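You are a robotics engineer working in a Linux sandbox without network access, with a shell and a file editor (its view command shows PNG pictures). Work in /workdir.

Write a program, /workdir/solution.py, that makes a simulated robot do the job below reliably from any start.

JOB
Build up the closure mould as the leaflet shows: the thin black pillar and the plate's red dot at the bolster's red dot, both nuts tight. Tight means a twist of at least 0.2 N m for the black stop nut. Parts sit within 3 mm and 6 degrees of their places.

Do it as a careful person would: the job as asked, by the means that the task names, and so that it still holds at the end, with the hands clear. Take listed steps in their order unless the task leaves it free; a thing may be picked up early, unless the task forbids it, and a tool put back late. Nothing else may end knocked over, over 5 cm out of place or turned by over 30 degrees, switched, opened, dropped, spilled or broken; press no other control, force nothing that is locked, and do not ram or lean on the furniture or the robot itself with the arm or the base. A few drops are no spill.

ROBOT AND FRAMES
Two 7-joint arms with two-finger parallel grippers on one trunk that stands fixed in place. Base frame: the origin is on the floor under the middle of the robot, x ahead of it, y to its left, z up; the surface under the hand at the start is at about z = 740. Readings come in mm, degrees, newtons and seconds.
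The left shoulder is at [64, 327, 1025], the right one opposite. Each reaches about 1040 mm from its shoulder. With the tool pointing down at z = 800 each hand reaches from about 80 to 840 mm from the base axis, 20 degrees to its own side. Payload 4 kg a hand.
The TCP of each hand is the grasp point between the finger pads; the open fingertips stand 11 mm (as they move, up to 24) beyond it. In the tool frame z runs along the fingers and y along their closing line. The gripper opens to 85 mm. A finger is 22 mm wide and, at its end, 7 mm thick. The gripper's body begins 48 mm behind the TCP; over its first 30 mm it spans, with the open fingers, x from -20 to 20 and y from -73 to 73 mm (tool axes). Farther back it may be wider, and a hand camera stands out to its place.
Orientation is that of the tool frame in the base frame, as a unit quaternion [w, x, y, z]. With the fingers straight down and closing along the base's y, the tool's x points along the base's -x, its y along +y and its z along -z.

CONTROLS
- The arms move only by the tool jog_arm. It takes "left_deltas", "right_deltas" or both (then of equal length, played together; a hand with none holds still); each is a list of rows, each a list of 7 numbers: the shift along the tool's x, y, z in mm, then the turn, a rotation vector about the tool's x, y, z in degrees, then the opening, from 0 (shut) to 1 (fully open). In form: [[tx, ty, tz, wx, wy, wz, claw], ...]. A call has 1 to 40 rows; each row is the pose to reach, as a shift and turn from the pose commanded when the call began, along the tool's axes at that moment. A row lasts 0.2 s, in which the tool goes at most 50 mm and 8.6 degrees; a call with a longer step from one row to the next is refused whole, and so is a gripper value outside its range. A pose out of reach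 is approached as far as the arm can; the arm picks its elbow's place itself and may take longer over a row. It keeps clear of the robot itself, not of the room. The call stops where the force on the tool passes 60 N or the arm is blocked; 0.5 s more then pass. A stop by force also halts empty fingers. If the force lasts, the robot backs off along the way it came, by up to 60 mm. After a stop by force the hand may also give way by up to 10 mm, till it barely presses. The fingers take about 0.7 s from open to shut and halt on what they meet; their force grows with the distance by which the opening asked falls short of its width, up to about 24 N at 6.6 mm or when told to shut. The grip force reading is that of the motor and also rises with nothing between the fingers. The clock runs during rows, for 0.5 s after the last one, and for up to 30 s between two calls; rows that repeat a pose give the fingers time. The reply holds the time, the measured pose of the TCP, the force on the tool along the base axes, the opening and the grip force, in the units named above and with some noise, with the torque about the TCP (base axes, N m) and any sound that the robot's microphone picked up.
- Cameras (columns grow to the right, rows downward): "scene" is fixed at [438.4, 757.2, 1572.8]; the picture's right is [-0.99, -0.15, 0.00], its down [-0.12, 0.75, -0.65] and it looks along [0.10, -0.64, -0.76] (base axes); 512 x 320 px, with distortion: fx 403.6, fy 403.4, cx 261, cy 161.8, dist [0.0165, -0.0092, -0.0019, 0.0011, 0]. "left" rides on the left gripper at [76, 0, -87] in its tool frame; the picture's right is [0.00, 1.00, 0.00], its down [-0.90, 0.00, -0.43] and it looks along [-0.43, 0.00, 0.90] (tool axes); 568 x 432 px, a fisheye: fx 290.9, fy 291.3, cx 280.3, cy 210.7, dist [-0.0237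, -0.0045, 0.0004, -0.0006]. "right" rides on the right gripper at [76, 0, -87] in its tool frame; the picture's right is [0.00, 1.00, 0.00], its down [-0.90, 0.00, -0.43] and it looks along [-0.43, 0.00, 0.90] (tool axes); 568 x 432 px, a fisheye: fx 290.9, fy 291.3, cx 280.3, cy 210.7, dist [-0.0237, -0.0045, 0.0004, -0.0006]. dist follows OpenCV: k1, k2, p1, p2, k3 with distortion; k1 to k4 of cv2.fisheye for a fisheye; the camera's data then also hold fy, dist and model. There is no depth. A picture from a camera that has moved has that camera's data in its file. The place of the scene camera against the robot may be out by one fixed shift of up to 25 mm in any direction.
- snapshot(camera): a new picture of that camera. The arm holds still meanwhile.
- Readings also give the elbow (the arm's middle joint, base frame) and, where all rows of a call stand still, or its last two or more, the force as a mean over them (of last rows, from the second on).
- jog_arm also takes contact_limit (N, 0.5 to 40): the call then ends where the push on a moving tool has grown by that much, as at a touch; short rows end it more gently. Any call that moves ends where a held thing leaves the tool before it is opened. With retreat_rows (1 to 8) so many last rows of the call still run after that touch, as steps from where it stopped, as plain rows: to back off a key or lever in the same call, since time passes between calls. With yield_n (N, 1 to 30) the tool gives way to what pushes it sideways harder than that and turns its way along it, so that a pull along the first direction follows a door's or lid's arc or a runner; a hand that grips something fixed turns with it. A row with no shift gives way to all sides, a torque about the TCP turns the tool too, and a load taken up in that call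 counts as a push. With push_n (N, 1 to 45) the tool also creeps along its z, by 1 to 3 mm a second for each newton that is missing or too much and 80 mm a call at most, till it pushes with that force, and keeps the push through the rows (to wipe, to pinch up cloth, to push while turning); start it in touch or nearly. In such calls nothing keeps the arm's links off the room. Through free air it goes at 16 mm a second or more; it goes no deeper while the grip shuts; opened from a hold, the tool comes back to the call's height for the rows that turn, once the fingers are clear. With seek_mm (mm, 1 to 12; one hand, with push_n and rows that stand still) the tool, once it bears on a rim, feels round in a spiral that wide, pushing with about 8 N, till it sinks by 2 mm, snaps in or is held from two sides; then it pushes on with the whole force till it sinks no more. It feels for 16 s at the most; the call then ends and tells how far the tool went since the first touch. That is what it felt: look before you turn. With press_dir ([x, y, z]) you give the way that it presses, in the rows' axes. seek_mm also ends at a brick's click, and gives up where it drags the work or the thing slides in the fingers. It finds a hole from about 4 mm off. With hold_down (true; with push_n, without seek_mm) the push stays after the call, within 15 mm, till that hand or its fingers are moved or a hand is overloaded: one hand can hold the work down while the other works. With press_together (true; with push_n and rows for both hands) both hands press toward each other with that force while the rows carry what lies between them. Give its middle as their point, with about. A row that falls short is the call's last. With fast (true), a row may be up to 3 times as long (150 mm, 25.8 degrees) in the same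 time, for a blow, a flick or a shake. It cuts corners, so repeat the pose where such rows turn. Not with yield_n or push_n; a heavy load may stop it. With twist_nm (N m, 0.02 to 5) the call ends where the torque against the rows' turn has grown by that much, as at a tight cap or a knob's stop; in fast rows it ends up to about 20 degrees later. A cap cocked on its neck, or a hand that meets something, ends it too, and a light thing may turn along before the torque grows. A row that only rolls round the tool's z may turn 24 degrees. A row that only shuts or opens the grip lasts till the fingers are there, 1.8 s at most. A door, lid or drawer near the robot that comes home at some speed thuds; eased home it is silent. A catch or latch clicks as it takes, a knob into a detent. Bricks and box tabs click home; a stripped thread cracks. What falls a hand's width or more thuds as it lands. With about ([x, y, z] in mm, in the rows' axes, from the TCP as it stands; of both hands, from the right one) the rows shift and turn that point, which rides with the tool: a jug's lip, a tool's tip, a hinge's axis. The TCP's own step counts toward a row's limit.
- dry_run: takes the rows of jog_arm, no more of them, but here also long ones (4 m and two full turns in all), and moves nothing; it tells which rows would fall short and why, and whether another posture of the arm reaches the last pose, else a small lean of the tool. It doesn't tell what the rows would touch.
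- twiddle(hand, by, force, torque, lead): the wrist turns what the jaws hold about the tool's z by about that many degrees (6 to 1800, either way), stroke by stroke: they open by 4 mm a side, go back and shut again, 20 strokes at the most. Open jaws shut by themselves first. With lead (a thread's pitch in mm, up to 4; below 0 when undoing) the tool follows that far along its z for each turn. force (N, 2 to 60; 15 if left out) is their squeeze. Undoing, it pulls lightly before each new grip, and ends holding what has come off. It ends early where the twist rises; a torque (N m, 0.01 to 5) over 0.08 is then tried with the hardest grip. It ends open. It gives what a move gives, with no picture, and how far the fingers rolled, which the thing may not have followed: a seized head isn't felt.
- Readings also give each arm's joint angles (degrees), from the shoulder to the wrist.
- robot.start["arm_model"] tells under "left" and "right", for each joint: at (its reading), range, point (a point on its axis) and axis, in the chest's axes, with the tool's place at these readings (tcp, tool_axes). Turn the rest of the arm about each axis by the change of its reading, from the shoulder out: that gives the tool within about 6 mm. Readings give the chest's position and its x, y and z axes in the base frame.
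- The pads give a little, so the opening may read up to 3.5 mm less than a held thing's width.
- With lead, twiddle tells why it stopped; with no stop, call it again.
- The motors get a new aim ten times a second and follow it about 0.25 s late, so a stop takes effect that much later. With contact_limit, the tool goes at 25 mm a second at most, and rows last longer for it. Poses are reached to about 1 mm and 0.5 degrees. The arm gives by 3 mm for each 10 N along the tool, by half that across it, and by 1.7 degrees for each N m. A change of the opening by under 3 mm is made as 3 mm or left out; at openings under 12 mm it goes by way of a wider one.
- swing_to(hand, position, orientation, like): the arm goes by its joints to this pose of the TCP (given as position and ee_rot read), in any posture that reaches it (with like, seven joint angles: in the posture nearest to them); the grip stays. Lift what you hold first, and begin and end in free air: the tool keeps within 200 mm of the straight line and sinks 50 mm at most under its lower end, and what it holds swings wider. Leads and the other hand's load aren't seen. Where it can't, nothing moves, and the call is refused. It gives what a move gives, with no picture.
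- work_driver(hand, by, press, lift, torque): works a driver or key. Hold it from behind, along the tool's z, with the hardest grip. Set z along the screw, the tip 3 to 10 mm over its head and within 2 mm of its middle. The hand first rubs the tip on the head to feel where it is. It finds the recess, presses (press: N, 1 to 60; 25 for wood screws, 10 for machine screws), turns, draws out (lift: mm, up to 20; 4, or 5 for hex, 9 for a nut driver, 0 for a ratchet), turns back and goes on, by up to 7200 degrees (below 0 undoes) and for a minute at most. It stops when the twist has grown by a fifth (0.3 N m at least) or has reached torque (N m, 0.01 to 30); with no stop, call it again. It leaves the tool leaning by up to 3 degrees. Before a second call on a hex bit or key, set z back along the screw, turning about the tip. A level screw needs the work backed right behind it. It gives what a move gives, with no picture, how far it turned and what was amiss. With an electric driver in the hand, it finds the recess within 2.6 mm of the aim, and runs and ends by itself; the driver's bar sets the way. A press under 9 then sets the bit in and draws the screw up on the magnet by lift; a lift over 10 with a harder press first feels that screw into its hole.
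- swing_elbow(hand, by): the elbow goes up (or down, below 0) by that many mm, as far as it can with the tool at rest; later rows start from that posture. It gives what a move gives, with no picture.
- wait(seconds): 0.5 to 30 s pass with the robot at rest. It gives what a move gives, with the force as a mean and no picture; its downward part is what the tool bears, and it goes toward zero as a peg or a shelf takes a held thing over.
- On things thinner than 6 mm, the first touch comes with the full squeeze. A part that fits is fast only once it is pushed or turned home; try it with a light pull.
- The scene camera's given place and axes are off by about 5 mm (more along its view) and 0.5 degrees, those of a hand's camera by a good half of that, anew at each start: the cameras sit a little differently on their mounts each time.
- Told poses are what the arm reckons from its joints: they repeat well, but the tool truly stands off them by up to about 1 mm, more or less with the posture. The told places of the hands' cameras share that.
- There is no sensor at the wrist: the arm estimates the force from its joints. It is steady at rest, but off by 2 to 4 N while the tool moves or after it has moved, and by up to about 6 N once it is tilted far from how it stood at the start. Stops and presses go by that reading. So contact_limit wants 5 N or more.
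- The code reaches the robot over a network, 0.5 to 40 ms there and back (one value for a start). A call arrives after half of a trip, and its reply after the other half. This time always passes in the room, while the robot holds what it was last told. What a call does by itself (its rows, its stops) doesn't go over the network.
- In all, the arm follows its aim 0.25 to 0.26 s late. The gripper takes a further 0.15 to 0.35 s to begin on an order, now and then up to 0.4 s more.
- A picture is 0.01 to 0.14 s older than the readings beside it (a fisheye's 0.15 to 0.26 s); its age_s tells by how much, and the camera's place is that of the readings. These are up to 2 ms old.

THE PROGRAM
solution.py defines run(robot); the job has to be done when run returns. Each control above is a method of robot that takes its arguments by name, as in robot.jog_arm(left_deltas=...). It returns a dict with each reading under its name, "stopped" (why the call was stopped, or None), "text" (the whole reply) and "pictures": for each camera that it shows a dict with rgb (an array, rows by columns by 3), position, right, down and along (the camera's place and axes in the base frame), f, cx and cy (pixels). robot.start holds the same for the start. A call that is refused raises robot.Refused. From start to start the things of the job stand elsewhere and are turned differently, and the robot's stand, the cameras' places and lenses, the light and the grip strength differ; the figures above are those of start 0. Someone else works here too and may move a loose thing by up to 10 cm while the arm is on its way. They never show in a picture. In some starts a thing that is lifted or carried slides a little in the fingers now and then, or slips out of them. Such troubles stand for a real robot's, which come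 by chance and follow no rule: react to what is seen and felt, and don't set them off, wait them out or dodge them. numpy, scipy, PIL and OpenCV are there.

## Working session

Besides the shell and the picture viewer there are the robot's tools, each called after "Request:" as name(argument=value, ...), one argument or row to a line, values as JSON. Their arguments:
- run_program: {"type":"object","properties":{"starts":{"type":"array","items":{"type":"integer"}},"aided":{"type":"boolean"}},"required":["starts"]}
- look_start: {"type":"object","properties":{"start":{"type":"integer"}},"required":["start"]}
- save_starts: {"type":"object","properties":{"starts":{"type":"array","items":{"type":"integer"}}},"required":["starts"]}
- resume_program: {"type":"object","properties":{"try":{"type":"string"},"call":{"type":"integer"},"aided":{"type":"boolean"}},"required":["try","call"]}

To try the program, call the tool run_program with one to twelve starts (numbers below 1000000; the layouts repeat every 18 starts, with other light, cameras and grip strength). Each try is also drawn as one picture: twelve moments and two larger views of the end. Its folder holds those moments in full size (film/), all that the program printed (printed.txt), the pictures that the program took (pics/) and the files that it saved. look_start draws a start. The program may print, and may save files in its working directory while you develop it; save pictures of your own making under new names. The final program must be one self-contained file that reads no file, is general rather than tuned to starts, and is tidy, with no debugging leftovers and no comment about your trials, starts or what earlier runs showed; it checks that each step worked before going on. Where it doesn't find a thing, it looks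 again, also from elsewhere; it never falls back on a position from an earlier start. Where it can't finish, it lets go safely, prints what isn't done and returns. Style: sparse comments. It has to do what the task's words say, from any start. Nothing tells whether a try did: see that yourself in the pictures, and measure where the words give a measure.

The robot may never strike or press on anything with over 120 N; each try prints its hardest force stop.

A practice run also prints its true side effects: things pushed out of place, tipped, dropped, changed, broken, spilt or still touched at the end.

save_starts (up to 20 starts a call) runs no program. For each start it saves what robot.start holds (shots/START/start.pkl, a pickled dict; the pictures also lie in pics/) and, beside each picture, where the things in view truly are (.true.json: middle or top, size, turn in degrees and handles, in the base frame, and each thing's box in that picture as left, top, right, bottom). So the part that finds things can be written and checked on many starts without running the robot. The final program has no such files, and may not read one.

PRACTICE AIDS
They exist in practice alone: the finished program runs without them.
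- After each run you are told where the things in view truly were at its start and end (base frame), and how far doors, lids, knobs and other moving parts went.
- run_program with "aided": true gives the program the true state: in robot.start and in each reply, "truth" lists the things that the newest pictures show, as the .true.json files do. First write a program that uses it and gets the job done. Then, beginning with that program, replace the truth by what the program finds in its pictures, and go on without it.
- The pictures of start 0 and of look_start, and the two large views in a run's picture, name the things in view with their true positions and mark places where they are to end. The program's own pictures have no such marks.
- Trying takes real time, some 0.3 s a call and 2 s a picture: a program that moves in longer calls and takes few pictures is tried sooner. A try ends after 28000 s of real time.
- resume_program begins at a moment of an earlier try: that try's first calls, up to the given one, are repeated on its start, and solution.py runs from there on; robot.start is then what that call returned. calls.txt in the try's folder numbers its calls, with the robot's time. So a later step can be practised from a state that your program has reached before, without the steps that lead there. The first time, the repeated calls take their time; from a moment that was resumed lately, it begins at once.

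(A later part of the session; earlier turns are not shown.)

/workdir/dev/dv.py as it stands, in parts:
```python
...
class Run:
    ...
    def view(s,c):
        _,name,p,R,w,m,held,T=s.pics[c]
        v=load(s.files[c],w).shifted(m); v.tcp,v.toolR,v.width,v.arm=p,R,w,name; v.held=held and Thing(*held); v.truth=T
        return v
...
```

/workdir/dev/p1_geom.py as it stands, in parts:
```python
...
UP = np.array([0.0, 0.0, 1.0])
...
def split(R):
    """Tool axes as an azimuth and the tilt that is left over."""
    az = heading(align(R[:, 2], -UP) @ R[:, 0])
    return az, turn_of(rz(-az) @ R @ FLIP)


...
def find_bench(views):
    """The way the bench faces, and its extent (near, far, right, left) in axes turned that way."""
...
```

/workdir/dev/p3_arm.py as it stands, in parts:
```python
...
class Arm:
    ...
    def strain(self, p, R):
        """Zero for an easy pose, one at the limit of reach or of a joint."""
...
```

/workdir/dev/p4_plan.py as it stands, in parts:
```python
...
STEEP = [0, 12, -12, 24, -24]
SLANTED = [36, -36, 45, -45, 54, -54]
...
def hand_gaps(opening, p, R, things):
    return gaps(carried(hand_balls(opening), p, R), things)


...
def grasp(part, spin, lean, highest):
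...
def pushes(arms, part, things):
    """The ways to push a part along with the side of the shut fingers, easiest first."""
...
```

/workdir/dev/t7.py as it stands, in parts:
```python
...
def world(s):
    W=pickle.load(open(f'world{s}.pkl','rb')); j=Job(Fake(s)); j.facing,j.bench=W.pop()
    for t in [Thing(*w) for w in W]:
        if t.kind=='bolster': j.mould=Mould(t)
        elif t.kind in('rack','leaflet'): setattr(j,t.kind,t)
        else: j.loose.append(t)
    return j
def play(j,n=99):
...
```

```bash
cd /workdir/runs; grep -h ' seat ' 013_*/log.txt | grep -v nut | cut -c1-150 | awk '{print}' | sed -E 's/^\[([0-9]+) [0-9]+s\] +seat //' | head -120
```

```text
core [-33. -27.  36.] 0.5:0.69 1.1:0.69 2.3:0.59 True true err [-0.2 -0.9  0.4]
core [-33.  27.  36.] -0.2:0.53 1.0:0.55 3.0:0.52 True true err [-0.  -0.6  0.4]
core [33. 27. 36.] 0.6:0.53 1.7:0.58 2.9:0.53 True true err [-0.  -0.7  0.7]
core [ 33. -27.  36.] 1.4:0.60 4.1:0.55 5.9:0.55 True true err [-0.1 -0.7  0.2]
pillar [-76.   46.   26.5] 0.3:0.69 1.8:0.65 16.8:0.33 22.8:0.34 True true err [-0.2 -0.8  0.6]
pillar [76.  46.  26.5] -0.3:0.67 4.9:0.44 8.2:0.34 21.2:0.40 True true err [ 0.  -0.7  0.5]
pillar [ 76.  -46.   26.5] 0.6:0.59 1.9:0.51 3.5:0.53 22.1:0.23 True true err [-0.2 -0.7  0.8]
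thin pillar [-76.  -46.   26.5] -0.7:0.44 0.7:0.43 17.7:0.31 19.2:0.28 True true err [-0.4 -1.   0.9]
spring [-76. -46.  52.] -1.8:0.91 0.7:0.89 10.8:0.42 20.2:0.21 27.6:0.11 34.6:0.08 40.7:0.04 49.0:0.07 56.1:0.02 True true err [-1.3
spring [-76.  46.  52.] -0.8:0.93 1.7:0.77 5.2:0.62 21.9:0.26 29.4:0.19 35.1:0.11 43.2:0.17 47.2:0.17 55.9:0.04 True true err [-0.3 
spring [76. 46. 52.] -0.9:0.77 3.3:0.74 9.2:0.52 20.1:0.14 30.2:0.24 35.1:0.22 40.5:0.15 46.0:0.11 55.3:0.13 True true err [-1.2 -0.
spring [ 76. -46.  52.] -0.8:0.89 1.4:0.86 4.4:0.84 20.9:0.41 23.8:0.50 31.3:0.24 41.6:0.11 48.7:0.06 55.3:0.04 True true err [-0.1 
plate [ 0.   0.  76.7] -1.9:0.15 1.2:0.15 7.8:0.13 17.7:0.10 27.2:0.13 True true err 
plate [ 0.   0.  76.7] -1.5:0.76 -1.4:0.78 -1.3:0.75 22.5:0.19 24.7:0.23 True true err 
ring [-33.  -27.   78.7] 0.3:0.59 1.6:0.50 2.8:0.56 16.1:0.10 23.5:0.16 True true err [ 0.1 -0.5 -0.7]
ring [-33.   27.   78.7] -1.4:0.69 -0.3:0.56 0.8:0.54 21.5:0.13 25.9:0.07 True true err [-0.9 -0.8  0.6]
ring [33.  27.  78.7] -0.7:0.68 0.6:0.73 2.8:0.67 17.7:0.11 25.8:0.09 True true err [-1.  -0.3 -0. ]
ring [ 33.  -27.   78.7] -0.5:0.71 0.3:0.73 1.3:0.69 13.8:0.22 24.4:0.15 True true err [-1.3 -0.5 -0.1]
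core [-33. -27.  36.] -0.1:0.79 0.7:0.79 2.0:0.75 True true err [-0.5  0.7  0.3]
core [-33.  27.  36.] 2.6:0.68 4.4:0.71 6.0:0.77 True true err [-0.4  0.6  0.2]
core [-33.  27.  36.] 0.5:0.77 0.7:0.73 1.0:0.72 True true err [-0.1  0.9 -0.3]
core [33. 27. 36.] 0.5:0.61 1.3:0.62 2.3:0.65 True true err [0.2 0.7 0.3]
core [ 33. -27.  36.] -0.1:0.73 0.8:0.62 1.6:0.60 True true err [-0.6  0.5  0.1]
pillar [-76.   46.   26.5] 2.5:0.74 4.7:0.74 6.9:0.60 19.1:0.40 True true err [-0.4  0.7  0.4]
pillar [76.  46.  26.5] -1.3:0.97 2.3:0.89 11.9:0.67 16.3:0.69 True true err [-0.2  1.   0.2]
pillar [ 76.  -46.   26.5] 1.0:0.78 3.2:0.75 6.1:0.67 21.8:0.38 True true err [-0.4  0.8  0.1]
thin pillar [-76.  -46.   26.5] 0.4:0.57 2.7:0.63 5.9:0.62 22.5:0.33 True true err [-0.7  1.1  0.5]
spring [-76. -46.  52.] -0.7:0.80 1.3:0.76 4.4:0.64 19.8:0.21 27.8:0.04 32.9:0.15 40.6:0.02 49.0:0.02 57.3:0.02 True true err [-0.9 
spring [-76.  46.  52.] -1.9:0.91 1.7:0.91 8.6:0.69 19.6:0.30 30.0:0.19 34.8:0.24 38.2:0.24 46.3:0.09 55.5:0.19 True true err [-0.1 
spring [76. 46. 52.] -2.0:0.98 -0.2:0.78 6.3:0.49 21.4:0.22 27.3:0.25 33.1:0.15 40.4:0.08 47.5:0.04 54.3:0.15 True true err [-1.2  1
spring [ 76. -46.  52.] -1.7:0.86 1.4:0.84 17.5:0.30 20.2:0.39 22.8:0.30 31.0:0.20 41.6:0.06 47.6:0.13 57.1:0.04 True true err [-0.4
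plate [ 0.   0.  76.7] -1.6:0.80 -1.5:0.84 -1.4:0.83 21.0:0.17 21.4:0.16 True true err 
ring [-33.  -27.   78.7] -0.3:0.66 0.7:0.75 12.2:0.26 21.1:0.16 22.7:0.22 True true err [-0.4  0.5 -0.6]
ring [-33.   27.   78.7] 0.6:0.73 2.0:0.81 3.5:0.83 6.2:0.61 21.3:0.10 True true err [ 0.9  0.2 -0.8]
ring [33.  27.  78.7] -0.7:0.71 -0.0:0.67 11.5:0.31 16.5:0.15 25.0:0.12 True true err [-1.1  0.4 -0.3]
ring [ 33.  -27.   78.7] -5.9:0.40 4.2:0.21 11.5:0.26 12.2:0.30 27.0:0.16 False true err [-54.2   0.3  -0.7]
ring [ 33.  -27.   78.7] -2.7:0.22 0.0:0.21 10.4:0.34 20.5:0.19 21.6:0.23 False true err [-54.1   0.5  -0.6]
ring [ 33.  -27.   78.7] -5.1:0.26 4.4:0.22 11.5:0.24 12.1:0.34 25.6:0.15 False true err [-54.2   0.2  -0.5]
ring [ 33.  -27.   78.7] -1.9:0.31 0.5:0.28 10.6:0.25 21.0:0.21 22.1:0.18 False true err [-54.4   0.2  -0.2]
ring [ 33.  -27.   78.7] -2.6:0.27 0.1:0.18 10.1:0.35 20.2:0.18 30.1:0.11 False true err [-54.3   0.7  -0.2]
ring [ 33.  -27.   78.7] -5.4:0.34 4.4:0.25 11.5:0.24 12.4:0.23 25.7:0.17 False true err [-54.3   0.6  -0.2]
ring [ 33.  -27.   78.7] -3.6:0.35 -3.3:0.32 17.8:0.18 18.2:0.18 27.3:0.08 False true err [-54.2   1.1   0.1]
ring [ 33.  -27.   78.7] -5.1:0.23 4.2:0.19 11.9:0.26 13.1:0.36 25.7:0.15 False true err [-54.2   0.7  -0.2]
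ring [ 33.  -27.   78.7] -1.8:0.28 1.0:0.23 11.0:0.23 21.8:0.20 22.0:0.19 False true err [-53.8   0.7   0.5]
ring [ 33.  -27.   78.7] -4.1:0.34 -3.9:0.32 11.8:0.22 18.9:0.18 20.2:0.15 False true err [-53.8   0.7  -0.2]
ring [ 33.  -27.   78.7] -3.2:0.27 -3.0:0.28 18.2:0.21 18.3:0.17 27.1:0.10 False true err [-54.2   0.9   0.3]
ring [ 33.  -27.   78.7] -3.5:0.29 -3.0:0.24 18.1:0.19 18.5:0.17 21.4:0.12 False true err [-54.4   1.2   0.2]
ring [ 33.  -27.   78.7] -5.5:0.24 4.4:0.23 11.2:0.26 12.6:0.25 26.8:0.13 False true err [-54.6   0.6  -0.4]
ring [ 33.  -27.   78.7] -2.4:0.24 0.3:0.20 9.7:0.25 21.2:0.19 30.3:0.12 False true err [-54.5   0.5  -0.3]
ring [ 33.  -27.   78.7] -5.8:0.33 4.7:0.24 11.5:0.27 12.7:0.28 25.4:0.15 False true err [-54.2   0.6  -0.3]
ring [ 33.  -27.   78.7] -2.5:0.22 -0.3:0.24 10.1:0.32 20.7:0.22 24.7:0.11 False true err [-54.3   0.7  -0.7]
ring [ 33.  -27.   78.7] -5.1:0.20 4.3:0.20 11.2:0.28 12.5:0.27 27.3:0.18 False true err [-54.2   0.5  -0.8]
ring [ 33.  -27.   78.7] -3.0:0.22 -2.4:0.19 17.3:0.20 18.1:0.22 27.7:0.11 False true err [-54.3   0.8   0.5]
ring [ 33.  -27.   78.7] -4.6:0.15 4.2:0.28 11.3:0.28 12.2:0.30 25.8:0.18 False true err [-54.4   0.4  -0.4]
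ring [ 33.  -27.   78.7] -3.5:0.31 -2.8:0.23 18.0:0.16 18.2:0.18 26.8:0.12 False true err [-54.3   0.8   0.4]
core [-33. -27.  36.] -4.1:0.15 -1.4:0.13 3.9:0.20 True true err [ 58.9 -17.3  36.2]
core [-33.  27.  36.] -0.7:0.12 4.5:0.26 4.8:0.27 True true err [-87.1 -50.3  36.2]
core [33. 27. 36.] -0.1:0.31 0.3:0.34 1.0:0.32 True true err [112.9 -83.3  36.2]
core [-33. -27.  36.] 2.1:0.51 4.4:0.68 6.3:0.64 True true err [-0.4  0.6 -0.1]
core [-33. -27.  36.] 2.0:0.70 2.1:0.73 2.3:0.72 True true err [0.2 0.7 0.6]
core [-33.  27.  36.] 3.0:0.58 4.9:0.60 6.3:0.64 True true err [-0.4 -0.6  0. ]
core [ 33. -27.  36.] 0.1:0.80 8.7:0.80 10.6:0.82 True true err [-0.4 -0.2  0.2]
pillar [-76.   46.   26.5] 2.6:0.62 4.7:0.80 6.7:0.77 16.8:0.38 True true err [-0.5 -0.2  0.3]
pillar [-76.   46.   26.5] 0.2:0.77 0.4:0.76 0.7:0.74 19.7:0.43 True true err [ 0.  -0.7  0.6]
pillar [76.  46.  26.5] -1.2:1.00 2.7:0.69 12.1:0.72 16.3:0.78 True true err [-0.5 -0.7  0.3]
pillar [ 76.  -46.   26.5] 0.6:0.75 2.9:0.72 5.8:0.65 21.0:0.37 True true err [-0.2 -0.1  0.3]
thin pillar [-76.  -46.   26.5] -0.1:0.51 1.3:0.49 19.2:0.29 20.9:0.26 True true err [-0.5 -0.4  0.4]
spring [-76. -46.  52.] -1.0:0.93 1.2:0.82 4.5:0.75 21.5:0.38 27.9:0.04 34.6:0.13 39.4:0.06 48.5:0.09 61.3:0.08 True true err [-0.4 
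spring [-76.  46.  52.] -1.3:0.84 2.5:0.90 9.8:0.39 20.0:0.28 29.1:0.30 32.4:0.30 39.6:0.17 49.1:0.13 55.3:0.13 True true err [-0.8 
spring [76. 46. 52.] -2.8:0.00 1.9:0.77 12.6:0.22 20.5:0.17 27.9:0.24 33.1:0.28 37.5:0.13 48.1:0.06 56.7:0.06 True true err [-1.5 -1
spring [ 76. -46.  52.] -2.0:0.80 0.3:0.82 11.3:0.39 20.2:0.33 23.3:0.35 31.5:0.13 43.9:0.09 48.0:0.07 56.1:0.00 True true err [-1.5
plate [ 0.   0.  76.7] -1.4:0.75 -1.3:0.75 -1.2:0.74 21.4:0.13 25.4:0.20 True true err 
ring [-33.  -27.   78.7] 0.7:0.76 1.9:0.81 3.6:0.73 5.1:0.86 26.5:0.15 True true err [-1.7  0.7 -0.8]
ring [-33.   27.   78.7] -0.2:0.69 1.1:0.75 2.2:0.88 17.3:0.29 20.7:0.18 True true err [-1.6 -0.3  0. ]
ring [33.  27.  78.7] 0.6:0.79 1.6:0.77 3.2:0.92 19.7:0.13 25.5:0.13 True true err [-1.2 -0.7 -0.6]
ring [ 33.  -27.   78.7] 0.7:0.67 1.6:0.75 2.6:0.56 14.6:0.28 23.9:0.24 True true err [-0.1  0.  -0.7]
core [-33. -27.  36.] 0.7:0.29 6.3:0.35 16.6:0.25 True true err [  1.2 -89.1  35.4]
core [-33.  27.  36.] -2.7:0.26 8.8:0.42 15.7:0.37 True true err [-79.9  72.4  35.4]
core [-33. -27.  36.] -0.9:0.14 1.2:0.25 5.6:0.22 True true err [  1.2 -89.4  35.4]
core [-33.  27.  36.] -5.9:0.10 10.5:0.22 20.6:0.19 True true err [-79.8  72.2  35.4]
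core [33. 27. 36.] -0.4:0.21 2.2:0.25 11.3:0.19 True true err [-126.8   25.8   35.4]
core [ 33. -27.  36.] 0.2:0.13 2.3:0.19 7.0:0.18 True true err [ -45.7 -135.8   35.4]
core [-33. -27.  36.] 0.7:0.26 6.1:0.14 16.0:0.22 True true err [  1.1 -89.   35.5]
core [-33.  27.  36.] -2.0:0.12 5.6:0.41 16.0:0.32 True true err [-80.1  72.5  35.5]
core [-33. -27.  36.] -0.7:0.10 0.5:0.20 3.6:0.17 True true err [  0.9 -90.   35.9]
core [-33.  27.  36.] -3.8:0.08 2.9:0.20 3.8:0.22 True true err [-80.1  71.6  35.9]
core [33. 27. 36.] -0.1:0.20 3.6:0.19 4.4:0.17 True true err [-127.1   25.2   35.9]
core [ 33. -27.  36.] -1.0:0.20 0.1:0.20 13.9:0.22 True true err [ -46.1 -136.4   35.9]
core [-33. -27.  36.] -1.4:0.16 2.1:0.23 7.1:0.24 True true err [  1.1 -89.   35.7]
core [-33.  27.  36.] -2.2:0.17 -0.7:0.19 0.1:0.28 True true err [-80.   72.6  35.7]
core [33. 27. 36.] -1.4:0.14 -0.1:0.17 12.9:0.19 True true err [-126.9   26.2   35.7]
core [ 33. -27.  36.] -1.5:0.11 3.2:0.22 9.7:0.17 True true err [ -45.9 -135.4   35.7]
core [-33. -27.  36.] 0.3:0.60 1.0:0.66 7.4:0.42 True true err [-2.2  0.7  0.5]
core [-33.  27.  36.] 0.6:0.20 2.6:0.21 3.4:0.21 True true err [ 36.  -37.8   0.1]
core [33. 27. 36.] -1.3:0.12 -0.3:0.22 11.3:0.22 True true err [-11.  -84.2   0.1]
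core [ 33. -27.  36.] -2.1:0.20 -0.4:0.11 13.7:0.25 True true err [-48.9 -45.7   0.1]
core [-33.  27.  36.] 0.6:0.61 1.8:0.61 2.7:0.62 True true err [-2.2  0.6  0.2]
core [33. 27. 36.] -0.4:0.54 1.3:0.49 15.4:0.32 True true err [-1.6  0.3  0.8]
core [ 33. -27.  36.] -0.2:0.69 1.0:0.62 2.2:0.61 True true err [-1.9  0.3  0.6]
pillar [-76.   46.   26.5] 1.3:0.62 2.8:0.57 13.4:0.25 23.9:0.26 True true err [-1.5  0.4  0.4]
pillar [76.  46.  26.5] 1.6:0.60 3.6:0.53 12.8:0.32 20.0:0.42 True true err [-0.5  0.7  0.6]
pillar [ 76.  -46.   26.5] 0.7:0.79 2.7:0.74 4.3:0.80 25.0:0.40 True true err [-1.3  0.6  0.6]
thin pillar [-76.  -46.   26.5] 0.4:0.57 1.8:0.62 18.6:0.37 21.0:0.36 True true err [-1.2  0.4  0.7]
spring [-76. -46.  52.] -1.7:0.85 0.6:0.78 6.1:0.54 20.2:0.31 28.0:0.17 33.4:0.07 41.6:0.02 50.3:0.06 56.2:0.02 True true err [-1.  
spring [-76.  46.  52.] -1.3:0.86 -0.2:0.93 16.8:0.34 25.5:0.17 26.9:0.20 29.7:0.13 44.3:0.28 50.9:0.28 51.7:0.22 True true err [-2.
spring [76. 46. 52.] -1.3:0.74 0.1:0.70 2.9:0.66 24.3:0.24 25.8:0.17 30.2:0.08 43.9:0.17 49.3:0.15 54.7:0.21 True true err [-1.5  2.
spring [ 76. -46.  52.] -1.2:0.91 0.2:0.82 1.9:0.82 21.3:0.36 27.5:0.24 29.1:0.28 44.4:0.20 45.7:0.11 49.3:0.06 True true err [-1.2 
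plate [ 0.   0.  76.7] -1.9:0.78 -1.9:0.81 -1.8:0.79 21.1:0.20 21.5:0.22 True true err 
ring [-33.  -27.   78.7] -0.1:0.71 0.7:0.65 1.5:0.68 17.0:0.12 24.2:0.13 True true err [-1.9  0.9 -0.1]
ring [-33.   27.   78.7] -0.2:0.69 0.7:0.69 1.7:0.65 15.3:0.26 28.8:0.12 True true err [-1.2  0.6  0. ]
ring [33.  27.  78.7] -1.1:0.77 -0.5:0.82 10.2:0.28 18.5:0.10 22.0:0.12 True true err [-1.3  1.5  0.5]
ring [ 33.  -27.   78.7] -0.3:0.73 0.4:0.72 11.0:0.31 11.5:0.35 23.3:0.13 True true err [-1.2  0.1  0.2]
```

```bash
cd /workdir/runs; grep -v '    mv' 013_start18/log.txt | grep -v route | sed -n 1,30p | cut -c1-260; echo ...; awk '/^\[2[345][0-9] /' 013_start18/log.txt | grep -v '    mv' | grep -v route | cut -c1-260 | tail -22; echo; awk '/^\[2(3[89]|4[0-9]|5[0-9]) /' 013_start20/log.txt | cut -c1-300; grep -l -i -E 'crack|thud' 013*/log.txt; grep -h -i -E 'sound|heard' 013*/log.txt | cut -c1-200 | head
```

```text
[29 74s] calibrated right bolster [ 1.79  2.8  -3.85  0.05 -0.03 -0.03] [639.73  69.68 739.96] -90.13 0.83
[36 93s] calibrated left bolster [-1.22  0.87  0.12 -0.28  0.03  0.06] [639.97  69.44 739.96] -90.05 0.7
[36 93s]   slot 0.0 0.63
[36 93s]   slot 0.67 0.52
[36 93s]   slot 0.0 0.65
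[36 93s]   slot 0.0 0.69
[36 93s]   found spring 0.89/0.80(547,-18) 0.89/0.78(680,-108) 0.91/0.70(502,-136) 0.88/0.64(541,-182)
[36 93s]   found ring 0.91/0.84(603,-359) 0.93/0.79(471,-53) 0.89/0.83(606,-168) 0.80/0.81(584,-104) 0.70/0.30(813,-1007) 0.44/0.63(814,-1038)
[36 93s]   found core 0.81/0.69(493,120) 0.79/0.67(517,424) 0.78/0.63(631,244) 0.69/0.75(730,37) 0.52/0.24(1065,-90) 0.50/0.27(1039,-98) 0.46/0.06(1035,-371) 0.46/0.00(500,692)
[36 93s]   found nut 0.71/0.67(619,394) 0.65/0.72(574,229) 0.60/0.28(567,0) 0.60/0.24(571,118) 0.56/0.20(570,64) 0.57/0.15(570,96)
[57 148s]   slot 0.0 0.74
[57 148s]   slot 0.66 0.48
[57 148s]   slot 0.0 0.65
[57 148s]   slot 0.0 0.76
[57 148s]   found spring
[57 148s]   found ring 0.71/0.35(816,-1007) 0.46/0.65(814,-1039)
[57 148s]   found core
[57 148s]   found nut 0.66/0.20(571,102) 0.67/0.17(570,136) 0.66/0.04(569,6) 0.60/0.09(570,79)
[78 208s]   slot 0.0 0.74
[78 208s]   slot 0.56 0.44
[78 208s]   slot 0.0 0.67
[78 208s]   slot 0.0 0.7
[78 208s]   found spring
[78 208s]   found ring 0.68/0.37(815,-1008) 0.44/0.62(826,-1036)
[78 208s]   found core
[78 208s]   found nut 0.62/0.53(853,-1126) 0.67/0.13(570,133) 0.66/0.11(571,102) 0.66/0.06(570,-2)
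[78 208s] MOVE core left [630.94 243.71 776.06] tilt 0.0 to [613.   102.47 775.96] 0.0 cost 0.0 final True swing None pick -3.65 [0. 0. 0.] put -15.05 [0. 0. 0.]
[80 240s]   seen core [-0.73 -0.49  0.04] 0.58 true err [-0.8 -0.8  0.1]
[86 251s]   in hand core [-0.1  1.   0.2] [ 0.2 -0.9] 0.69 * [-0.1  1.   0.2] [ 0.2 -1. ] 0.68  [-0.2  1.   0.3] [ 0.2 -1. ] 0.67   true err [-0.9 -1.1  0.2]
[86 251s]   mould [-0.33 -0.15  0.19] -0.03 0.75
...
[235 519s]   in hand spring [-0.3 -0.1 -0.3] [-0.  0.] 0.37 * [ 0.2  0.2 -0.9] [-0.  0.] 0.44  [ 0.4 -0.2 -0.9] [-4.8  0. ] 0.58   true err [-0.1 -0.2 -1.5]
[235 519s]   mould [ 0.1  -0.12  0.72] 0.0 0.7
[237 526s]   short by straight -0.66
[240 530s]   seat spring [ 76. -46.  52.] -0.8:0.89 1.4:0.86 4.4:0.84 20.9:0.41 23.8:0.50 31.3:0.24 41.6:0.11 48.7:0.06 55.3:0.04 True true err [-0.1 -0.7  0.2]
[240 530s] BUILT spring [ 76. -46.  52.]
[240 530s] ASTRAY no plate is at hand
[249 549s]   review ring 0.79 nut 0.80
[249 549s]   seat plate [ 0.   0.  76.7] -1.9:0.15 1.2:0.15 7.8:0.13 17.7:0.10 27.2:0.13 True true err 
[249 549s] MOVE plate right [ 743.5  -339.51  760.96] tilt 0.0 to [639.97  69.44 816.66] 0.0 cost 1.36 final True swing None pick 79.96 [  0. -12.   0.] put -0.05 [ -0. -12.   0.]
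[252 566s]   seen plate [-0.06 -0.61 -0.18] 0.83 true err 
[259 580s]   in hand plate [ 0.3  0.1 -0.6] [0.2 0.1] 0.52 * [ 0.3  0.1 -0.7] [0.2 0.1] 0.52  [ 0.3  0.1 -0.7] [0.4 0.1] 0.51   true err 
[259 580s]   mould [-0.24  0.24  0.01] -0.09 0.0

[238 492s]   seat spring [ 76. -46.  52.] -2.0:0.80 0.3:0.82 11.3:0.39 20.2:0.33 23.3:0.35 31.5:0.13 43.9:0.09 48.0:0.07 56.1:0.00 True true err [-1.5 -0.3  0.4]
[238 492s] BUILT spring [ 76. -46.  52.]
[238 492s] MOVE plate right [ 753.32 -308.69  761.04] tilt 0.0 to [689.76 -30.35 816.67] 0.0 cost 0.88 final True swing None pick 0.36 [ -0. -12.  -0.] put -0.03 [ -0. -12.  -0.]
[238 492s]   route [ 0.    0.    0.   55.21]
[239 495s]     mv r 11  to [ 743.3 -308.8  857.5] err [ 0.1  0.3 -1. ] [0.2 0.1 0.3] F [-0.2 -0.2 -0.8] w 50.5 q [  7  52  13  62 -12  55   6] 
[240 495s]   seen plate [-0.8   0.15 -0.3 ] 0.79 true err 
[241 497s]     mv r 5  to [ 749.8 -308.5  827.5] err [ 0.6  0.4 -0.4] [ 0.2 -0.  -0. ] F [ 0.  -0.6  0.3] w 39.2 q [  7  55  12  62 -13  53   6] 
[242 500s]     mv r 10 {'contact_limit': 9} to [ 749.8 -308.5  787.1] err [ 0.6  0.3 -0.6] [ 0.2 -0.  -0. ] F [ 1.2 -0.4  1.4] w 39.2 q [  7  58  12  63 -13  48   6] 
[243 501s]     mv r 2  to [ 750.  -308.4  786.9] err [ 0.4  0.2 -0.3] [ 0.1 -0.  -0. ] F [ 1.2 -0.5  1.6] w 0.0 q [  7  58  12  63 -13  48   6] 
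[244 502s]     mv r 2  to [ 750.1 -308.4  786.8] err [ 0.3  0.2 -0.2] [ 0.1 -0.  -0. ] F [ 1.3 -0.6  1.5] w 32.0 q [  7  58  12  63 -13  48   6] 
[245 504s]     mv r 5  to [ 750.4 -308.2  857.5] err [-0.6  0.2 -0.1] [-0.3 -0.  -0.1] F [ 2.  -0.9  1.4] w 32.0 q [  8  53  14  60 -13  56   6] 
[245 504s] ASTRAY the fingers did not close on the plate
[245 504s]   route [  0.     0.     0.49 104.56]
[246 506s]     mv r 8  to [ 855.4 -308.5  959. ] err [ 0.1  0.4 -0. ] [-0.   0.   0.2] F [ 0.6 -0.8 -2. ] w 85.2 q [  6  57  14  37 -14  63   3] 
[247 506s]   route [  0.     0.     0.5  204.89]
[248 509s]     mv r 10  to [ 696.3 -173.5  969.1] err [-0.1  0.1  0.2] [-0.   0.1  0.1] F [ 0.9 -0.3 -0.5] w 85.2 q [22 43 16 59 -9 67 -9] 
[249 509s]   route [  0.     0.     0.52 204.96]
[250 511s]     mv r 9  to [ 585.4 -308.5  959. ] err [-0.   0.3  0.2] [ 0.   0.  -0.2] F [ 1.9  0.5 -0.8] w 85.2 q [ 15  19  16 107 -10  30   6] 
[251 511s]   route [  0.     0.     0.51 205.09]
[252 513s]     mv r 9  to [ 696.3 -443.5  969.1] err [-0.1  0.2 -0.2] [ 0.1 -0.  -0.1] F [ 1.  -1.1  0.1] w 85.2 q [ -4  41  14  62 -14  66  19] 
[253 513s]   review ring 0.77 ring 0.82 ring 0.81 ring 0.78
[253 513s] MOVE plate right [ 769.46 -389.22  760.97] tilt 0.0 to [689.76 -30.35 816.67] 0.0 cost 0.88 final True swing None pick -0.05 [ -0. -12.  -0.] put -0.03 [  0. -12.  -0.]
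[253 513s]   route [ 0.    0.    0.   72.49]
[254 518s]     mv r 8  to [ 759.4 -389.2  857.5] err [ 0.5  0.4 -0.6] [ 0.1 -0.  -0. ] F [ 1.1 -0.3 -0.9] w 49.2 q [  0  55  14  56 -15  59  13] 
[255 518s]   seen plate [-0.69 -0.17 -0.11] 0.81 true err 
[256 520s]     mv r 5  to [ 766.  -389.4  827.5] err [ 0.1 -0.5 -0.1] [ 0.1 -0.   0. ] F [0.9 0.7 0.7] w 39.2 q [  0  58  13  56 -15  56  13] 
[257 522s]     mv r 10 {'contact_limit': 9} to [ 766.  -389.4  787.3] err [ 0.3 -0.3 -0.4] [ 0.1 -0.   0. ] F [ 0.8 -1.2  1.6] w 39.2 q [  0  60  12  57 -15  52  14] 
[258 524s]     mv r 2  to [ 766.1 -389.5  787.2] err [ 0.1 -0.1  0.9] [ 0.1 -0.   0. ] F [-0.1 -0.7  1.2] w 20.0 q [  0  60  12  57 -15  52  14] 
[259 526s]     mv r 6  to [ 766.1 -389.5  837.4] err [-0.3 -0.5  0.8] [0.1 0.1 0. ] F [ 1.5 -1.2 -6.3] w 20.0 q [  1  57  15  55 -17  58  14] 
[259 526s]   route [120.     0.     0.24  73.85]
013_start21/log.txt
[280 598s]   text jog_arm right joints allow a turn about the tool's z of: [220.0, -230.0] | heard: thud | stopped in row 7 (right hand): the held thing left the tool; the commanded pose is now the me
```

```bash
cd /workdir/dev; cat dv.py; cat t7.py; cat util.py | head -30; awk '/^\[2(6[0-9]|7[0-9]) /' ../runs/013_start19/log.txt | grep -v '    mv' | cut -c1-250; grep leaflet ../runs/013_start19/log.txt
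```

```text
from util import *
import time, os
for _f in ('p1_geom','p2_things','p2b_hunt','p3_arm','p4_plan', 'p5_look', 'p6_job','log'): exec(compile(open(f'/workdir/dev/{_f}.py').read(),_f,'exec'))
np.set_printoptions(suppress=True,precision=2,linewidth=200)
VERBOSE=True
def log(*a):
    if VERBOSE: print(*[np.round(x, 2) if isinstance(x, (np.ndarray, float, np.floating)) else x for x in a])
def dev_note(*a): pass
def truth(s):
    T={}
    for c in ['scene','left','right']:
        for t in json.load(open(f'/workdir/shots/{s%18}/pics/000_{c}.true.json'))['things']: T[tuple(t['centre'])]=t
    return list(T.values())
CAMR=np.array([[0,1,0],[-.9026,0,-.4305],[-.4305,0,.9026]]).T
def load(f,width=None):
    v=View(dict(json.load(open(f[:-4]+'.json')),rgb=cv2.imread(f)[...,::-1])); v.name=f
    v.toolR=v.R@CAMR.T; v.tcp=v.p-v.toolR@CAMERA_AT
    if width is not None: v.cover(carried(hand_balls(round(min(width,85))),v.tcp,v.toolR))
    return v
def rundir(r): return f'/workdir/runs/{r}' if os.path.isdir(f'/workdir/runs/{r}') else sorted(glob.glob(f'/workdir/runs/{r}*'))[0]
def files(r): return [f for f in sorted(glob.glob(f'{rundir(r)}/pics/*.png')) if 'scene' not in f and '/000_' not in f]
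def unpickle(f):
    out=[]
    with open(f,'rb') as h:
        while True:
            try: out.append(pickle.load(h))
            except EOFError: return out
class Run:
    def __init__(s,r):
        s.d=rundir(r); s.pics={p[0]:p for p in unpickle(s.d+'/pictures.pkl')}
        s.notes=[(c,tag,[Thing(*t) for t in ts]) for c,tag,ts in unpickle(s.d+'/notes.pkl')] if os.path.exists(s.d+'/notes.pkl') else []
        s.files=dict(zip(s.pics,sorted(files(r),key=lambda f:int(os.path.basename(f).split('_')[0]))[-len(s.pics):])); assert len(s.files)==len(s.pics)
    def view(s,c):
        _,name,p,R,w,m,held,T=s.pics[c]
        v=load(s.files[c],w).shifted(m); v.tcp,v.toolR,v.width,v.arm=p,R,w,name; v.held=held and Thing(*held); v.truth=T
        return v
class Fake:
    Refused=RuntimeError
    def __init__(s,k): s.start=pickle.load(open(f'/workdir/shots/{k%18}/start.pkl','rb'))
def draw(v,things,k=3,crop=None,others=(),g=1):
    im=cv2.resize(gam(v.rgb[...,::-1],g),None,fx=k,fy=k,interpolation=cv2.INTER_CUBIC)
    for t,col in zip(things,[(0,0,255),(0,255,255),(255,0,255)]*20):
        P,_=t.edges(v.p,others)
        for q in v.project(P): cv2.circle(im,(int(round((q[0]+.5)*k-.5)),int(round((q[1]+.5)*k-.5))),1 if k>2.5 else 0,col,-1)
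    if crop:
        c=(v.project(things[0].middle)*k).astype(int); h=int(crop*k)
        im=cv2.copyMakeBorder(im,h,h,h,h,0); c=np.clip(c,0,[im.shape[1]-2*h,im.shape[0]-2*h]); im=im[c[1]:c[1]+2*h,c[0]:c[0]+2*h].copy()
    return im
from dv import *
import sys, dv
dv.VERBOSE=False
def world(s):
    W=pickle.load(open(f'world{s}.pkl','rb')); j=Job(Fake(s)); j.facing,j.bench=W.pop()
    for t in [Thing(*w) for w in W]:
        if t.kind=='bolster': j.mould=Mould(t)
        elif t.kind in('rack','leaflet'): setattr(j,t.kind,t)
        else: j.loose.append(t)
    return j
def play(j,n=99):
    out=[]; left=len(j.open)
    while j.open and len(out)<40 and left-len(j.open)<n:
        kind=j.open[0].kind
        try: m,place=j.choose()
        except Astray as e: out.append('STUCK '+kind); j.open.pop(0); continue
        j.busy=m.arm
        R=hand_for(m.held,m.part)[1]; S=hand_for(m.held,m.goal)[1]
        out.append(f"{kind[:2]}{m.arm.name[0].upper()}{m.cost:.1f}"+(f"/{-split(R)[1][1]:.0f},{-split(S)[1][1]:.0f}" if min(-R[2,2],-S[2,2])<.999 else '')+('' if place else '>'))
        j.loose=without(j.loose,m.part)
        if place: j.build_in(place)
        else: j.loose.append(m.goal)
    return out
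if __name__=='__main__':
    for s in map(int,sys.argv[1:]):
        T0=time.time(); print(s,*play(world(s)),round(time.time()-T0))
import sys, glob, json, pickle
sys.path.insert(0, '/workdir/dev')
import numpy as np, cv2
def pic(run, n):
    d = glob.glob(f'/workdir/runs/{run}*')[0]
    f = glob.glob(f'{d}/pics/{n}*.png')[0]
    p = json.load(open(f[:-4] + '.json'))
    p['rgb'] = cv2.imread(f)[..., ::-1].copy()
    return p
def plane(cam, o, ex, ey, xr, yr, k=4, grid=10):
    xs = np.arange(xr[0], xr[1], 1 / k); ys = np.arange(yr[1], yr[0], -1 / k)
    X, Y = np.meshgrid(xs, ys)
    P = np.array(o, float) + X[..., None] * np.array(ex, float) + Y[..., None] * np.array(ey, float)
    uv = cam.project(P).astype(np.float32)
    im = cv2.remap(cam.rgb, uv[..., 0], uv[..., 1], cv2.INTER_CUBIC)[..., ::-1].copy()
    if grid:
        for x in range(int(np.ceil(xr[0] / grid)) * grid, int(xr[1]), grid):
            for y in range(int(np.ceil(yr[0] / grid)) * grid, int(yr[1]), grid):
                c = (int(round((x - xr[0]) * k)), int(round((yr[1] - y) * k)))
                big = x % (5 * grid) == 0 and y % (5 * grid) == 0
                cv2.circle(im, c, 2 if big else 1, (0, 0, 255) if big else (0, 255, 255), -1)
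    return im
def show(ims, cols=2, name='a'):
    H = max(i.shape[0] for i in ims); W = max(i.shape[1] for i in ims)
    ims = [cv2.copyMakeBorder(i, 0, H - i.shape[0], 0, W - i.shape[1], 0) for i in ims]
    while len(ims) % cols: ims.append(ims[0] * 0)
    cv2.imwrite(f'/workdir/v/{name}.png', np.vstack([np.hstack(ims[i:i + cols]) for i in range(0, len(ims), cols)]))
def gam(im, g=0.6):
    return (255 * (im / 255.0) ** g).astype(np.uint8)
[261 533s]   in hand ring [ 1.  -0.2  0.1] [0.1 0. ] 0.77 * [ 0.3 -0.2  0.8] [0.1 0. ] 0.72  [ 0.4 -0.2  0.8] [1.3 0. ] 0.78   true err [-0.2  0.5  0.6]
[261 533s]   mould [ 0.64 -0.2   0.18] 0.31 0.47
[263 539s]   short by straight 0.31
[266 542s]   seat ring [33.  27.  78.7] -0.7:0.71 -0.0:0.67 11.5:0.31 16.5:0.15 25.0:0.12 True true err [-1.1  0.4 -0.3]
[266 542s] BUILT ring [33.  27.  78.7]
[266 542s] ASTRAY there is no way to take the ring to its place
[266 542s]   route [ 0.    0.    0.74 59.54]
[268 552s]   route [ 0.    0.    0.75 87.45]
[270 555s]   route [  0.     0.     0.21 100.01]
[272 557s]   route [ 0.    0.    0.22 99.76]
[274 560s]   review
[274 560s]   seat ring [ 33.  -27.   78.7] -5.9:0.40 4.2:0.21 11.5:0.26 12.2:0.30 27.0:0.16 False true err [-54.2   0.3  -0.7]
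[274 560s]   hunt ring 471 0.86+0.80(736,-92,748 t1) 0.85+0.81(736,-91,748 t8) 0.84+0.82(737,-92,748 t8) 0.78+0.58(737,-94,756 t143) 0.75+0.53(733,-92,755 t143) 0.80+0.47(737,-93,750 t24)
[274 560s]   FOUND ring [735.91 -91.8  748.11] 0.0 true err [0.9 0.2 0.1]
[274 560s] ASTRAY there is no way to take the ring to its place
[274 560s]   route [ 0.    0.    0.3  79.94]
[276 573s]   route [ 0.    0.    0.3  75.53]
[278 575s]   route [ 0.    0.    0.74 75.27]
[36 91s] leaflet [816.7   31.45 738.46] -90.97 0.57
```

View /workdir/runs/013_start19/film.png

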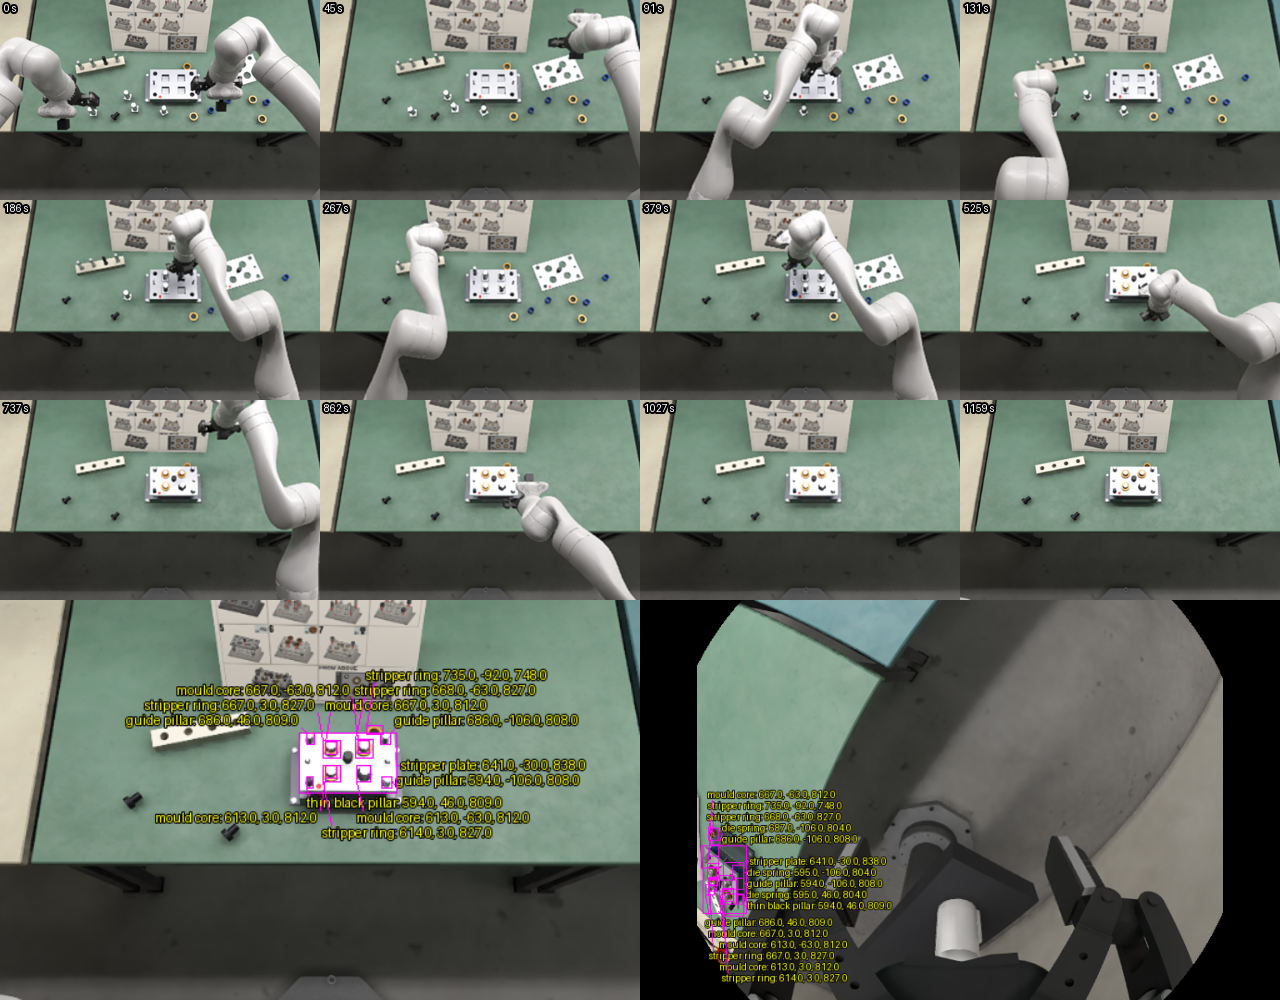

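```bash
cd /workdir/dev; cat > t40.py <<'E'
from t7 import *
def from_run(r):
    R=Run(r); s=int(r.split('start')[1])
    ts=[n for n in R.notes if n[1]=='stock'][-1][2]
    views=[R.view(c) for c in R.pics if c<24]
    W=[(t.kind,t.p,t.R) for t in ts if t.kind!='stand']+[find_bench(views)]
    pickle.dump(W,open(f'world{s}.pkl','wb')); return s
if __name__=='__main__':
    for r in sys.argv[1:]: print(from_run(r))
E
python t40.py 013_start18 013_start19 013_start20 013_start21
cat > t41.py <<'E'
from t7 import *
j=world(19); print(j.facing,j.bench); print(play(j,16))
part=[t for t in j.loose if t.kind=='ring'][0]; print(part.p)
things=j.things(part)
print([t.kind for t in things])
for lean in STEEP+SLANTED:
  for spin in range(0,360,15):
    p,R=grasp(part,spin,lean,14)
    g=hand_gaps(47,p,R,things)
    if g.min()>-8: print(lean,spin,round(g.min(),1),[round(a.strain(p,R),2) for a in j.arms],[round(a.strain(p+90*UP,R),2) for a in j.arms], R[2,1])
P=pushes(j.arms,part,things); print(len(P))
for q in P[:20]: print(q.cost,q.shift,q.part.p)
E
python t41.py
```

```text
18
19
20
21
0.0 [ 456. 1184. -672.  616.]
['coL0.0', 'coL0.9/12,12', 'coR0.3', 'coL0.7', 'piL0.7/12,12', 'piL1.7/24,24', 'piL0.7/12,12', 'thL0.7/12,12', 'spR0.4', 'spR1.3/12,12', 'spR0.5', 'spR0.2', 'plR0.4', 'riR1.3', 'riR2.6/12,12', 'riR1.6']
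[736.32 -91.64 740.03]
['bolster', 'core', 'core', 'core', 'core', 'pillar', 'pillar', 'pillar', 'thin pillar', 'spring', 'spring', 'spring', 'spring', 'plate', 'ring', 'ring', 'ring', 'leaflet', 'stand', 'rack', 'nut', 'nut']
0 0 -2.1 [np.float64(2.57), np.float64(0.92)] [np.float64(2.81), np.float64(1.18)] 0.0
0 15 -4.1 [np.float64(2.57), np.float64(0.92)] [np.float64(2.81), np.float64(1.18)] 0.0
0 30 -5.8 [np.float64(2.57), np.float64(0.92)] [np.float64(2.81), np.float64(1.18)] 0.0
0 150 -2.5 [np.float64(2.57), np.float64(0.92)] [np.float64(2.81), np.float64(1.18)] 0.0
0 165 -2.4 [np.float64(2.57), np.float64(0.92)] [np.float64(2.81), np.float64(1.18)] 0.0
0 180 7.4 [np.float64(2.57), np.float64(1.1)] [np.float64(2.81), np.float64(1.18)] 0.0
0 195 4.9 [np.float64(2.57), np.float64(1.37)] [np.float64(2.81), np.float64(1.37)] 0.0
0 210 -5.8 [np.float64(2.57), np.float64(1.26)] [np.float64(2.81), np.float64(1.26)] 0.0
0 330 0.6 [np.float64(2.57), np.float64(0.92)] [np.float64(2.81), np.float64(1.18)] 0.0
0 345 6.1 [np.float64(2.57), np.float64(0.92)] [np.float64(2.81), np.float64(1.18)] 0.0
12 0 -1.4 [2.0, 0.0] [2.0, 0.0] 0.0
12 15 -8.0 [2.0, 0.0] [2.0, 0.0] 0.0
12 135 0.0 [np.float64(3.95), 2.0] [np.float64(4.16), 2.0] 0.0
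12 150 6.3 [np.float64(3.99), 2.0] [np.float64(4.19), np.float64(2.1)] 0.0
12 165 9.6 [np.float64(3.93), np.float64(2.1)] [np.float64(4.14), np.float64(2.33)] 0.0
12 180 9.6 [np.float64(3.79), np.float64(2.25)] [np.float64(3.99), np.float64(2.48)] 0.0
12 195 9.6 [np.float64(3.57), np.float64(2.32)] [np.float64(3.78), np.float64(2.55)] 0.0
12 210 5.5 [np.float64(3.28), np.float64(2.31)] [np.float64(3.49), np.float64(2.53)] 0.0
12 225 -5.8 [np.float64(2.94), np.float64(2.2)] [np.float64(3.16), np.float64(2.43)] 0.0
-12 0 8.7 [np.float64(3.79), np.float64(2.25)] [np.float64(3.99), np.float64(2.48)] 0.0
-12 15 9.6 [np.float64(3.57), np.float64(2.32)] [np.float64(3.78), np.float64(2.55)] 0.0
-12 30 5.5 [np.float64(3.28), np.float64(2.31)] [np.float64(3.49), np.float64(2.53)] 0.0
-12 45 -5.8 [np.float64(2.94), np.float64(2.2)] [np.float64(3.16), np.float64(2.43)] 0.0
-12 165 -6.0 [2.0, np.float64(0.69)] [2.0, np.float64(0.72)] 0.0
-12 180 -2.0 [2.0, np.float64(1.01)] [2.0, np.float64(1.03)] 0.0
-12 195 -8.0 [2.0, np.float64(1.35)] [2.0, np.float64(1.36)] 0.0
-12 315 0.0 [np.float64(3.95), 2.0] [np.float64(4.16), 2.0] 0.0
-12 330 6.3 [np.float64(3.99), 2.0] [np.float64(4.19), np.float64(2.1)] 0.0
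-12 345 9.6 [np.float64(3.93), np.float64(2.1)] [np.float64(4.14), np.float64(2.33)] 0.0
24 105 -7.5 [np.float64(4.67), np.float64(0.93)] [np.float64(4.83), np.float64(1.12)] 0.0
24 120 -3.5 [np.float64(5.04), 2.0] [np.float64(5.2), 2.0] 0.0
24 135 1.2 [np.float64(5.26), np.float64(2.28)] [np.float64(5.41), np.float64(2.46)] 0.0
24 150 6.9 [np.float64(5.32), np.float64(2.83)] [np.float64(5.47), np.float64(3.0)] 0.0
24 165 7.7 [np.float64(5.22), np.float64(3.25)] [np.float64(5.37), np.float64(3.42)] 0.0
24 180 7.7 [np.float64(4.96), np.float64(3.53)] [np.float64(5.11), np.float64(3.7)] 0.0
24 195 7.7 [np.float64(4.55), np.float64(3.66)] [np.float64(4.71), np.float64(3.82)] 0.0
24 210 6.9 [np.float64(4.02), np.float64(3.63)] [np.float64(4.18), np.float64(3.79)] 0.0
24 225 1.2 [np.float64(3.38), np.float64(3.43)] [np.float64(3.55), np.float64(3.6)] 0.0
24 240 -7.9 [np.float64(2.68), np.float64(3.09)] [np.float64(2.85), np.float64(3.26)] 0.0
-24 30 -3.1 [np.float64(4.02), np.float64(3.63)] [np.float64(4.18), np.float64(3.79)] 0.0
-24 45 1.2 [np.float64(3.38), np.float64(3.43)] [np.float64(3.55), np.float64(3.6)] 0.0
-24 60 -7.9 [np.float64(2.68), np.float64(3.09)] [np.float64(2.85), np.float64(3.26)] 0.0
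-24 285 -7.5 [np.float64(4.67), np.float64(0.93)] [np.float64(4.83), np.float64(1.12)] 0.0
-24 300 -3.5 [np.float64(5.04), 2.0] [np.float64(5.2), 2.0] 0.0
-24 315 1.2 [np.float64(5.26), np.float64(2.28)] [np.float64(5.41), np.float64(2.46)] 0.0
-24 330 -4.7 [np.float64(5.32), np.float64(2.83)] [np.float64(5.47), np.float64(3.0)] 0.0
36 105 -6.8 [np.float64(5.66), np.float64(1.1)] [np.float64(5.74), np.float64(1.2)] 0.0
36 120 -2.6 [np.float64(6.17), np.float64(2.1)] [np.float64(6.25), np.float64(2.2)] 0.0
36 135 2.6 [np.float64(6.47), np.float64(3.0)] [np.float64(6.55), np.float64(3.09)] 0.0
36 150 5.5 [np.float64(6.55), np.float64(3.75)] [np.float64(6.63), np.float64(3.84)] 0.0
36 165 -4.0 [np.float64(6.42), np.float64(4.33)] [np.float64(6.49), np.float64(4.42)] 0.0
36 180 -6.9 [np.float64(6.06), np.float64(4.71)] [np.float64(6.14), np.float64(4.8)] 0.0
36 195 -3.2 [np.float64(5.5), np.float64(4.89)] [np.float64(5.58), np.float64(4.97)] 0.0
36 210 6.0 [np.float64(4.76), np.float64(4.84)] [np.float64(4.85), np.float64(4.92)] 0.0
36 225 2.5 [np.float64(3.88), np.float64(4.58)] [np.float64(3.96), np.float64(4.67)] 0.0
36 240 -4.3 [np.float64(2.88), np.float64(4.12)] [np.float64(2.97), np.float64(4.2)] 0.0
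-36 45 -6.5 [np.float64(3.88), np.float64(4.58)] [np.float64(3.96), np.float64(4.67)] 0.0
-36 60 -4.3 [np.float64(2.88), np.float64(4.12)] [np.float64(2.97), np.float64(4.2)] 0.0
-36 285 -6.8 [np.float64(5.66), np.float64(1.1)] [np.float64(5.74), np.float64(1.2)] 0.0
-36 300 -2.6 [np.float64(6.17), np.float64(2.1)] [np.float64(6.25), np.float64(2.2)] 0.0
45 105 -6.5 [np.float64(6.35), 2.0] [np.float64(6.37), 2.0] 0.0
45 120 -1.8 [np.float64(6.94), np.float64(2.48)] [np.float64(6.95), np.float64(2.49)] 0.0
45 135 3.5 [np.float64(7.29), np.float64(3.53)] [np.float64(7.3), np.float64(3.54)] 0.0
45 225 -0.4 [np.float64(4.26), np.float64(5.37)] [np.float64(4.27), np.float64(5.38)] 0.0
45 240 -4.3 [np.float64(3.08), np.float64(4.83)] [np.float64(3.1), np.float64(4.84)] 0.0
-45 60 -4.3 [np.float64(3.08), np.float64(4.83)] [np.float64(3.1), np.float64(4.84)] 0.0
-45 285 -6.5 [np.float64(6.35), 2.0] [np.float64(6.37), 2.0] 0.0
-45 300 -1.8 [np.float64(6.94), np.float64(2.48)] [np.float64(6.95), np.float64(2.49)] 0.0
54 105 -4.9 [np.float64(6.98), 2.0] [np.float64(6.92), 2.0] 0.0
54 120 -1.1 [np.float64(7.64), np.float64(2.87)] [np.float64(7.58), np.float64(2.79)] 0.0
54 240 -1.5 [np.float64(3.33), np.float64(5.48)] [np.float64(3.25), np.float64(5.41)] 0.0
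-54 285 -4.9 [np.float64(6.98), 2.0] [np.float64(6.92), 2.0] 0.0
-54 300 -4.8 [np.float64(7.64), np.float64(2.87)] [np.float64(7.58), np.float64(2.79)] 0.0
0
```

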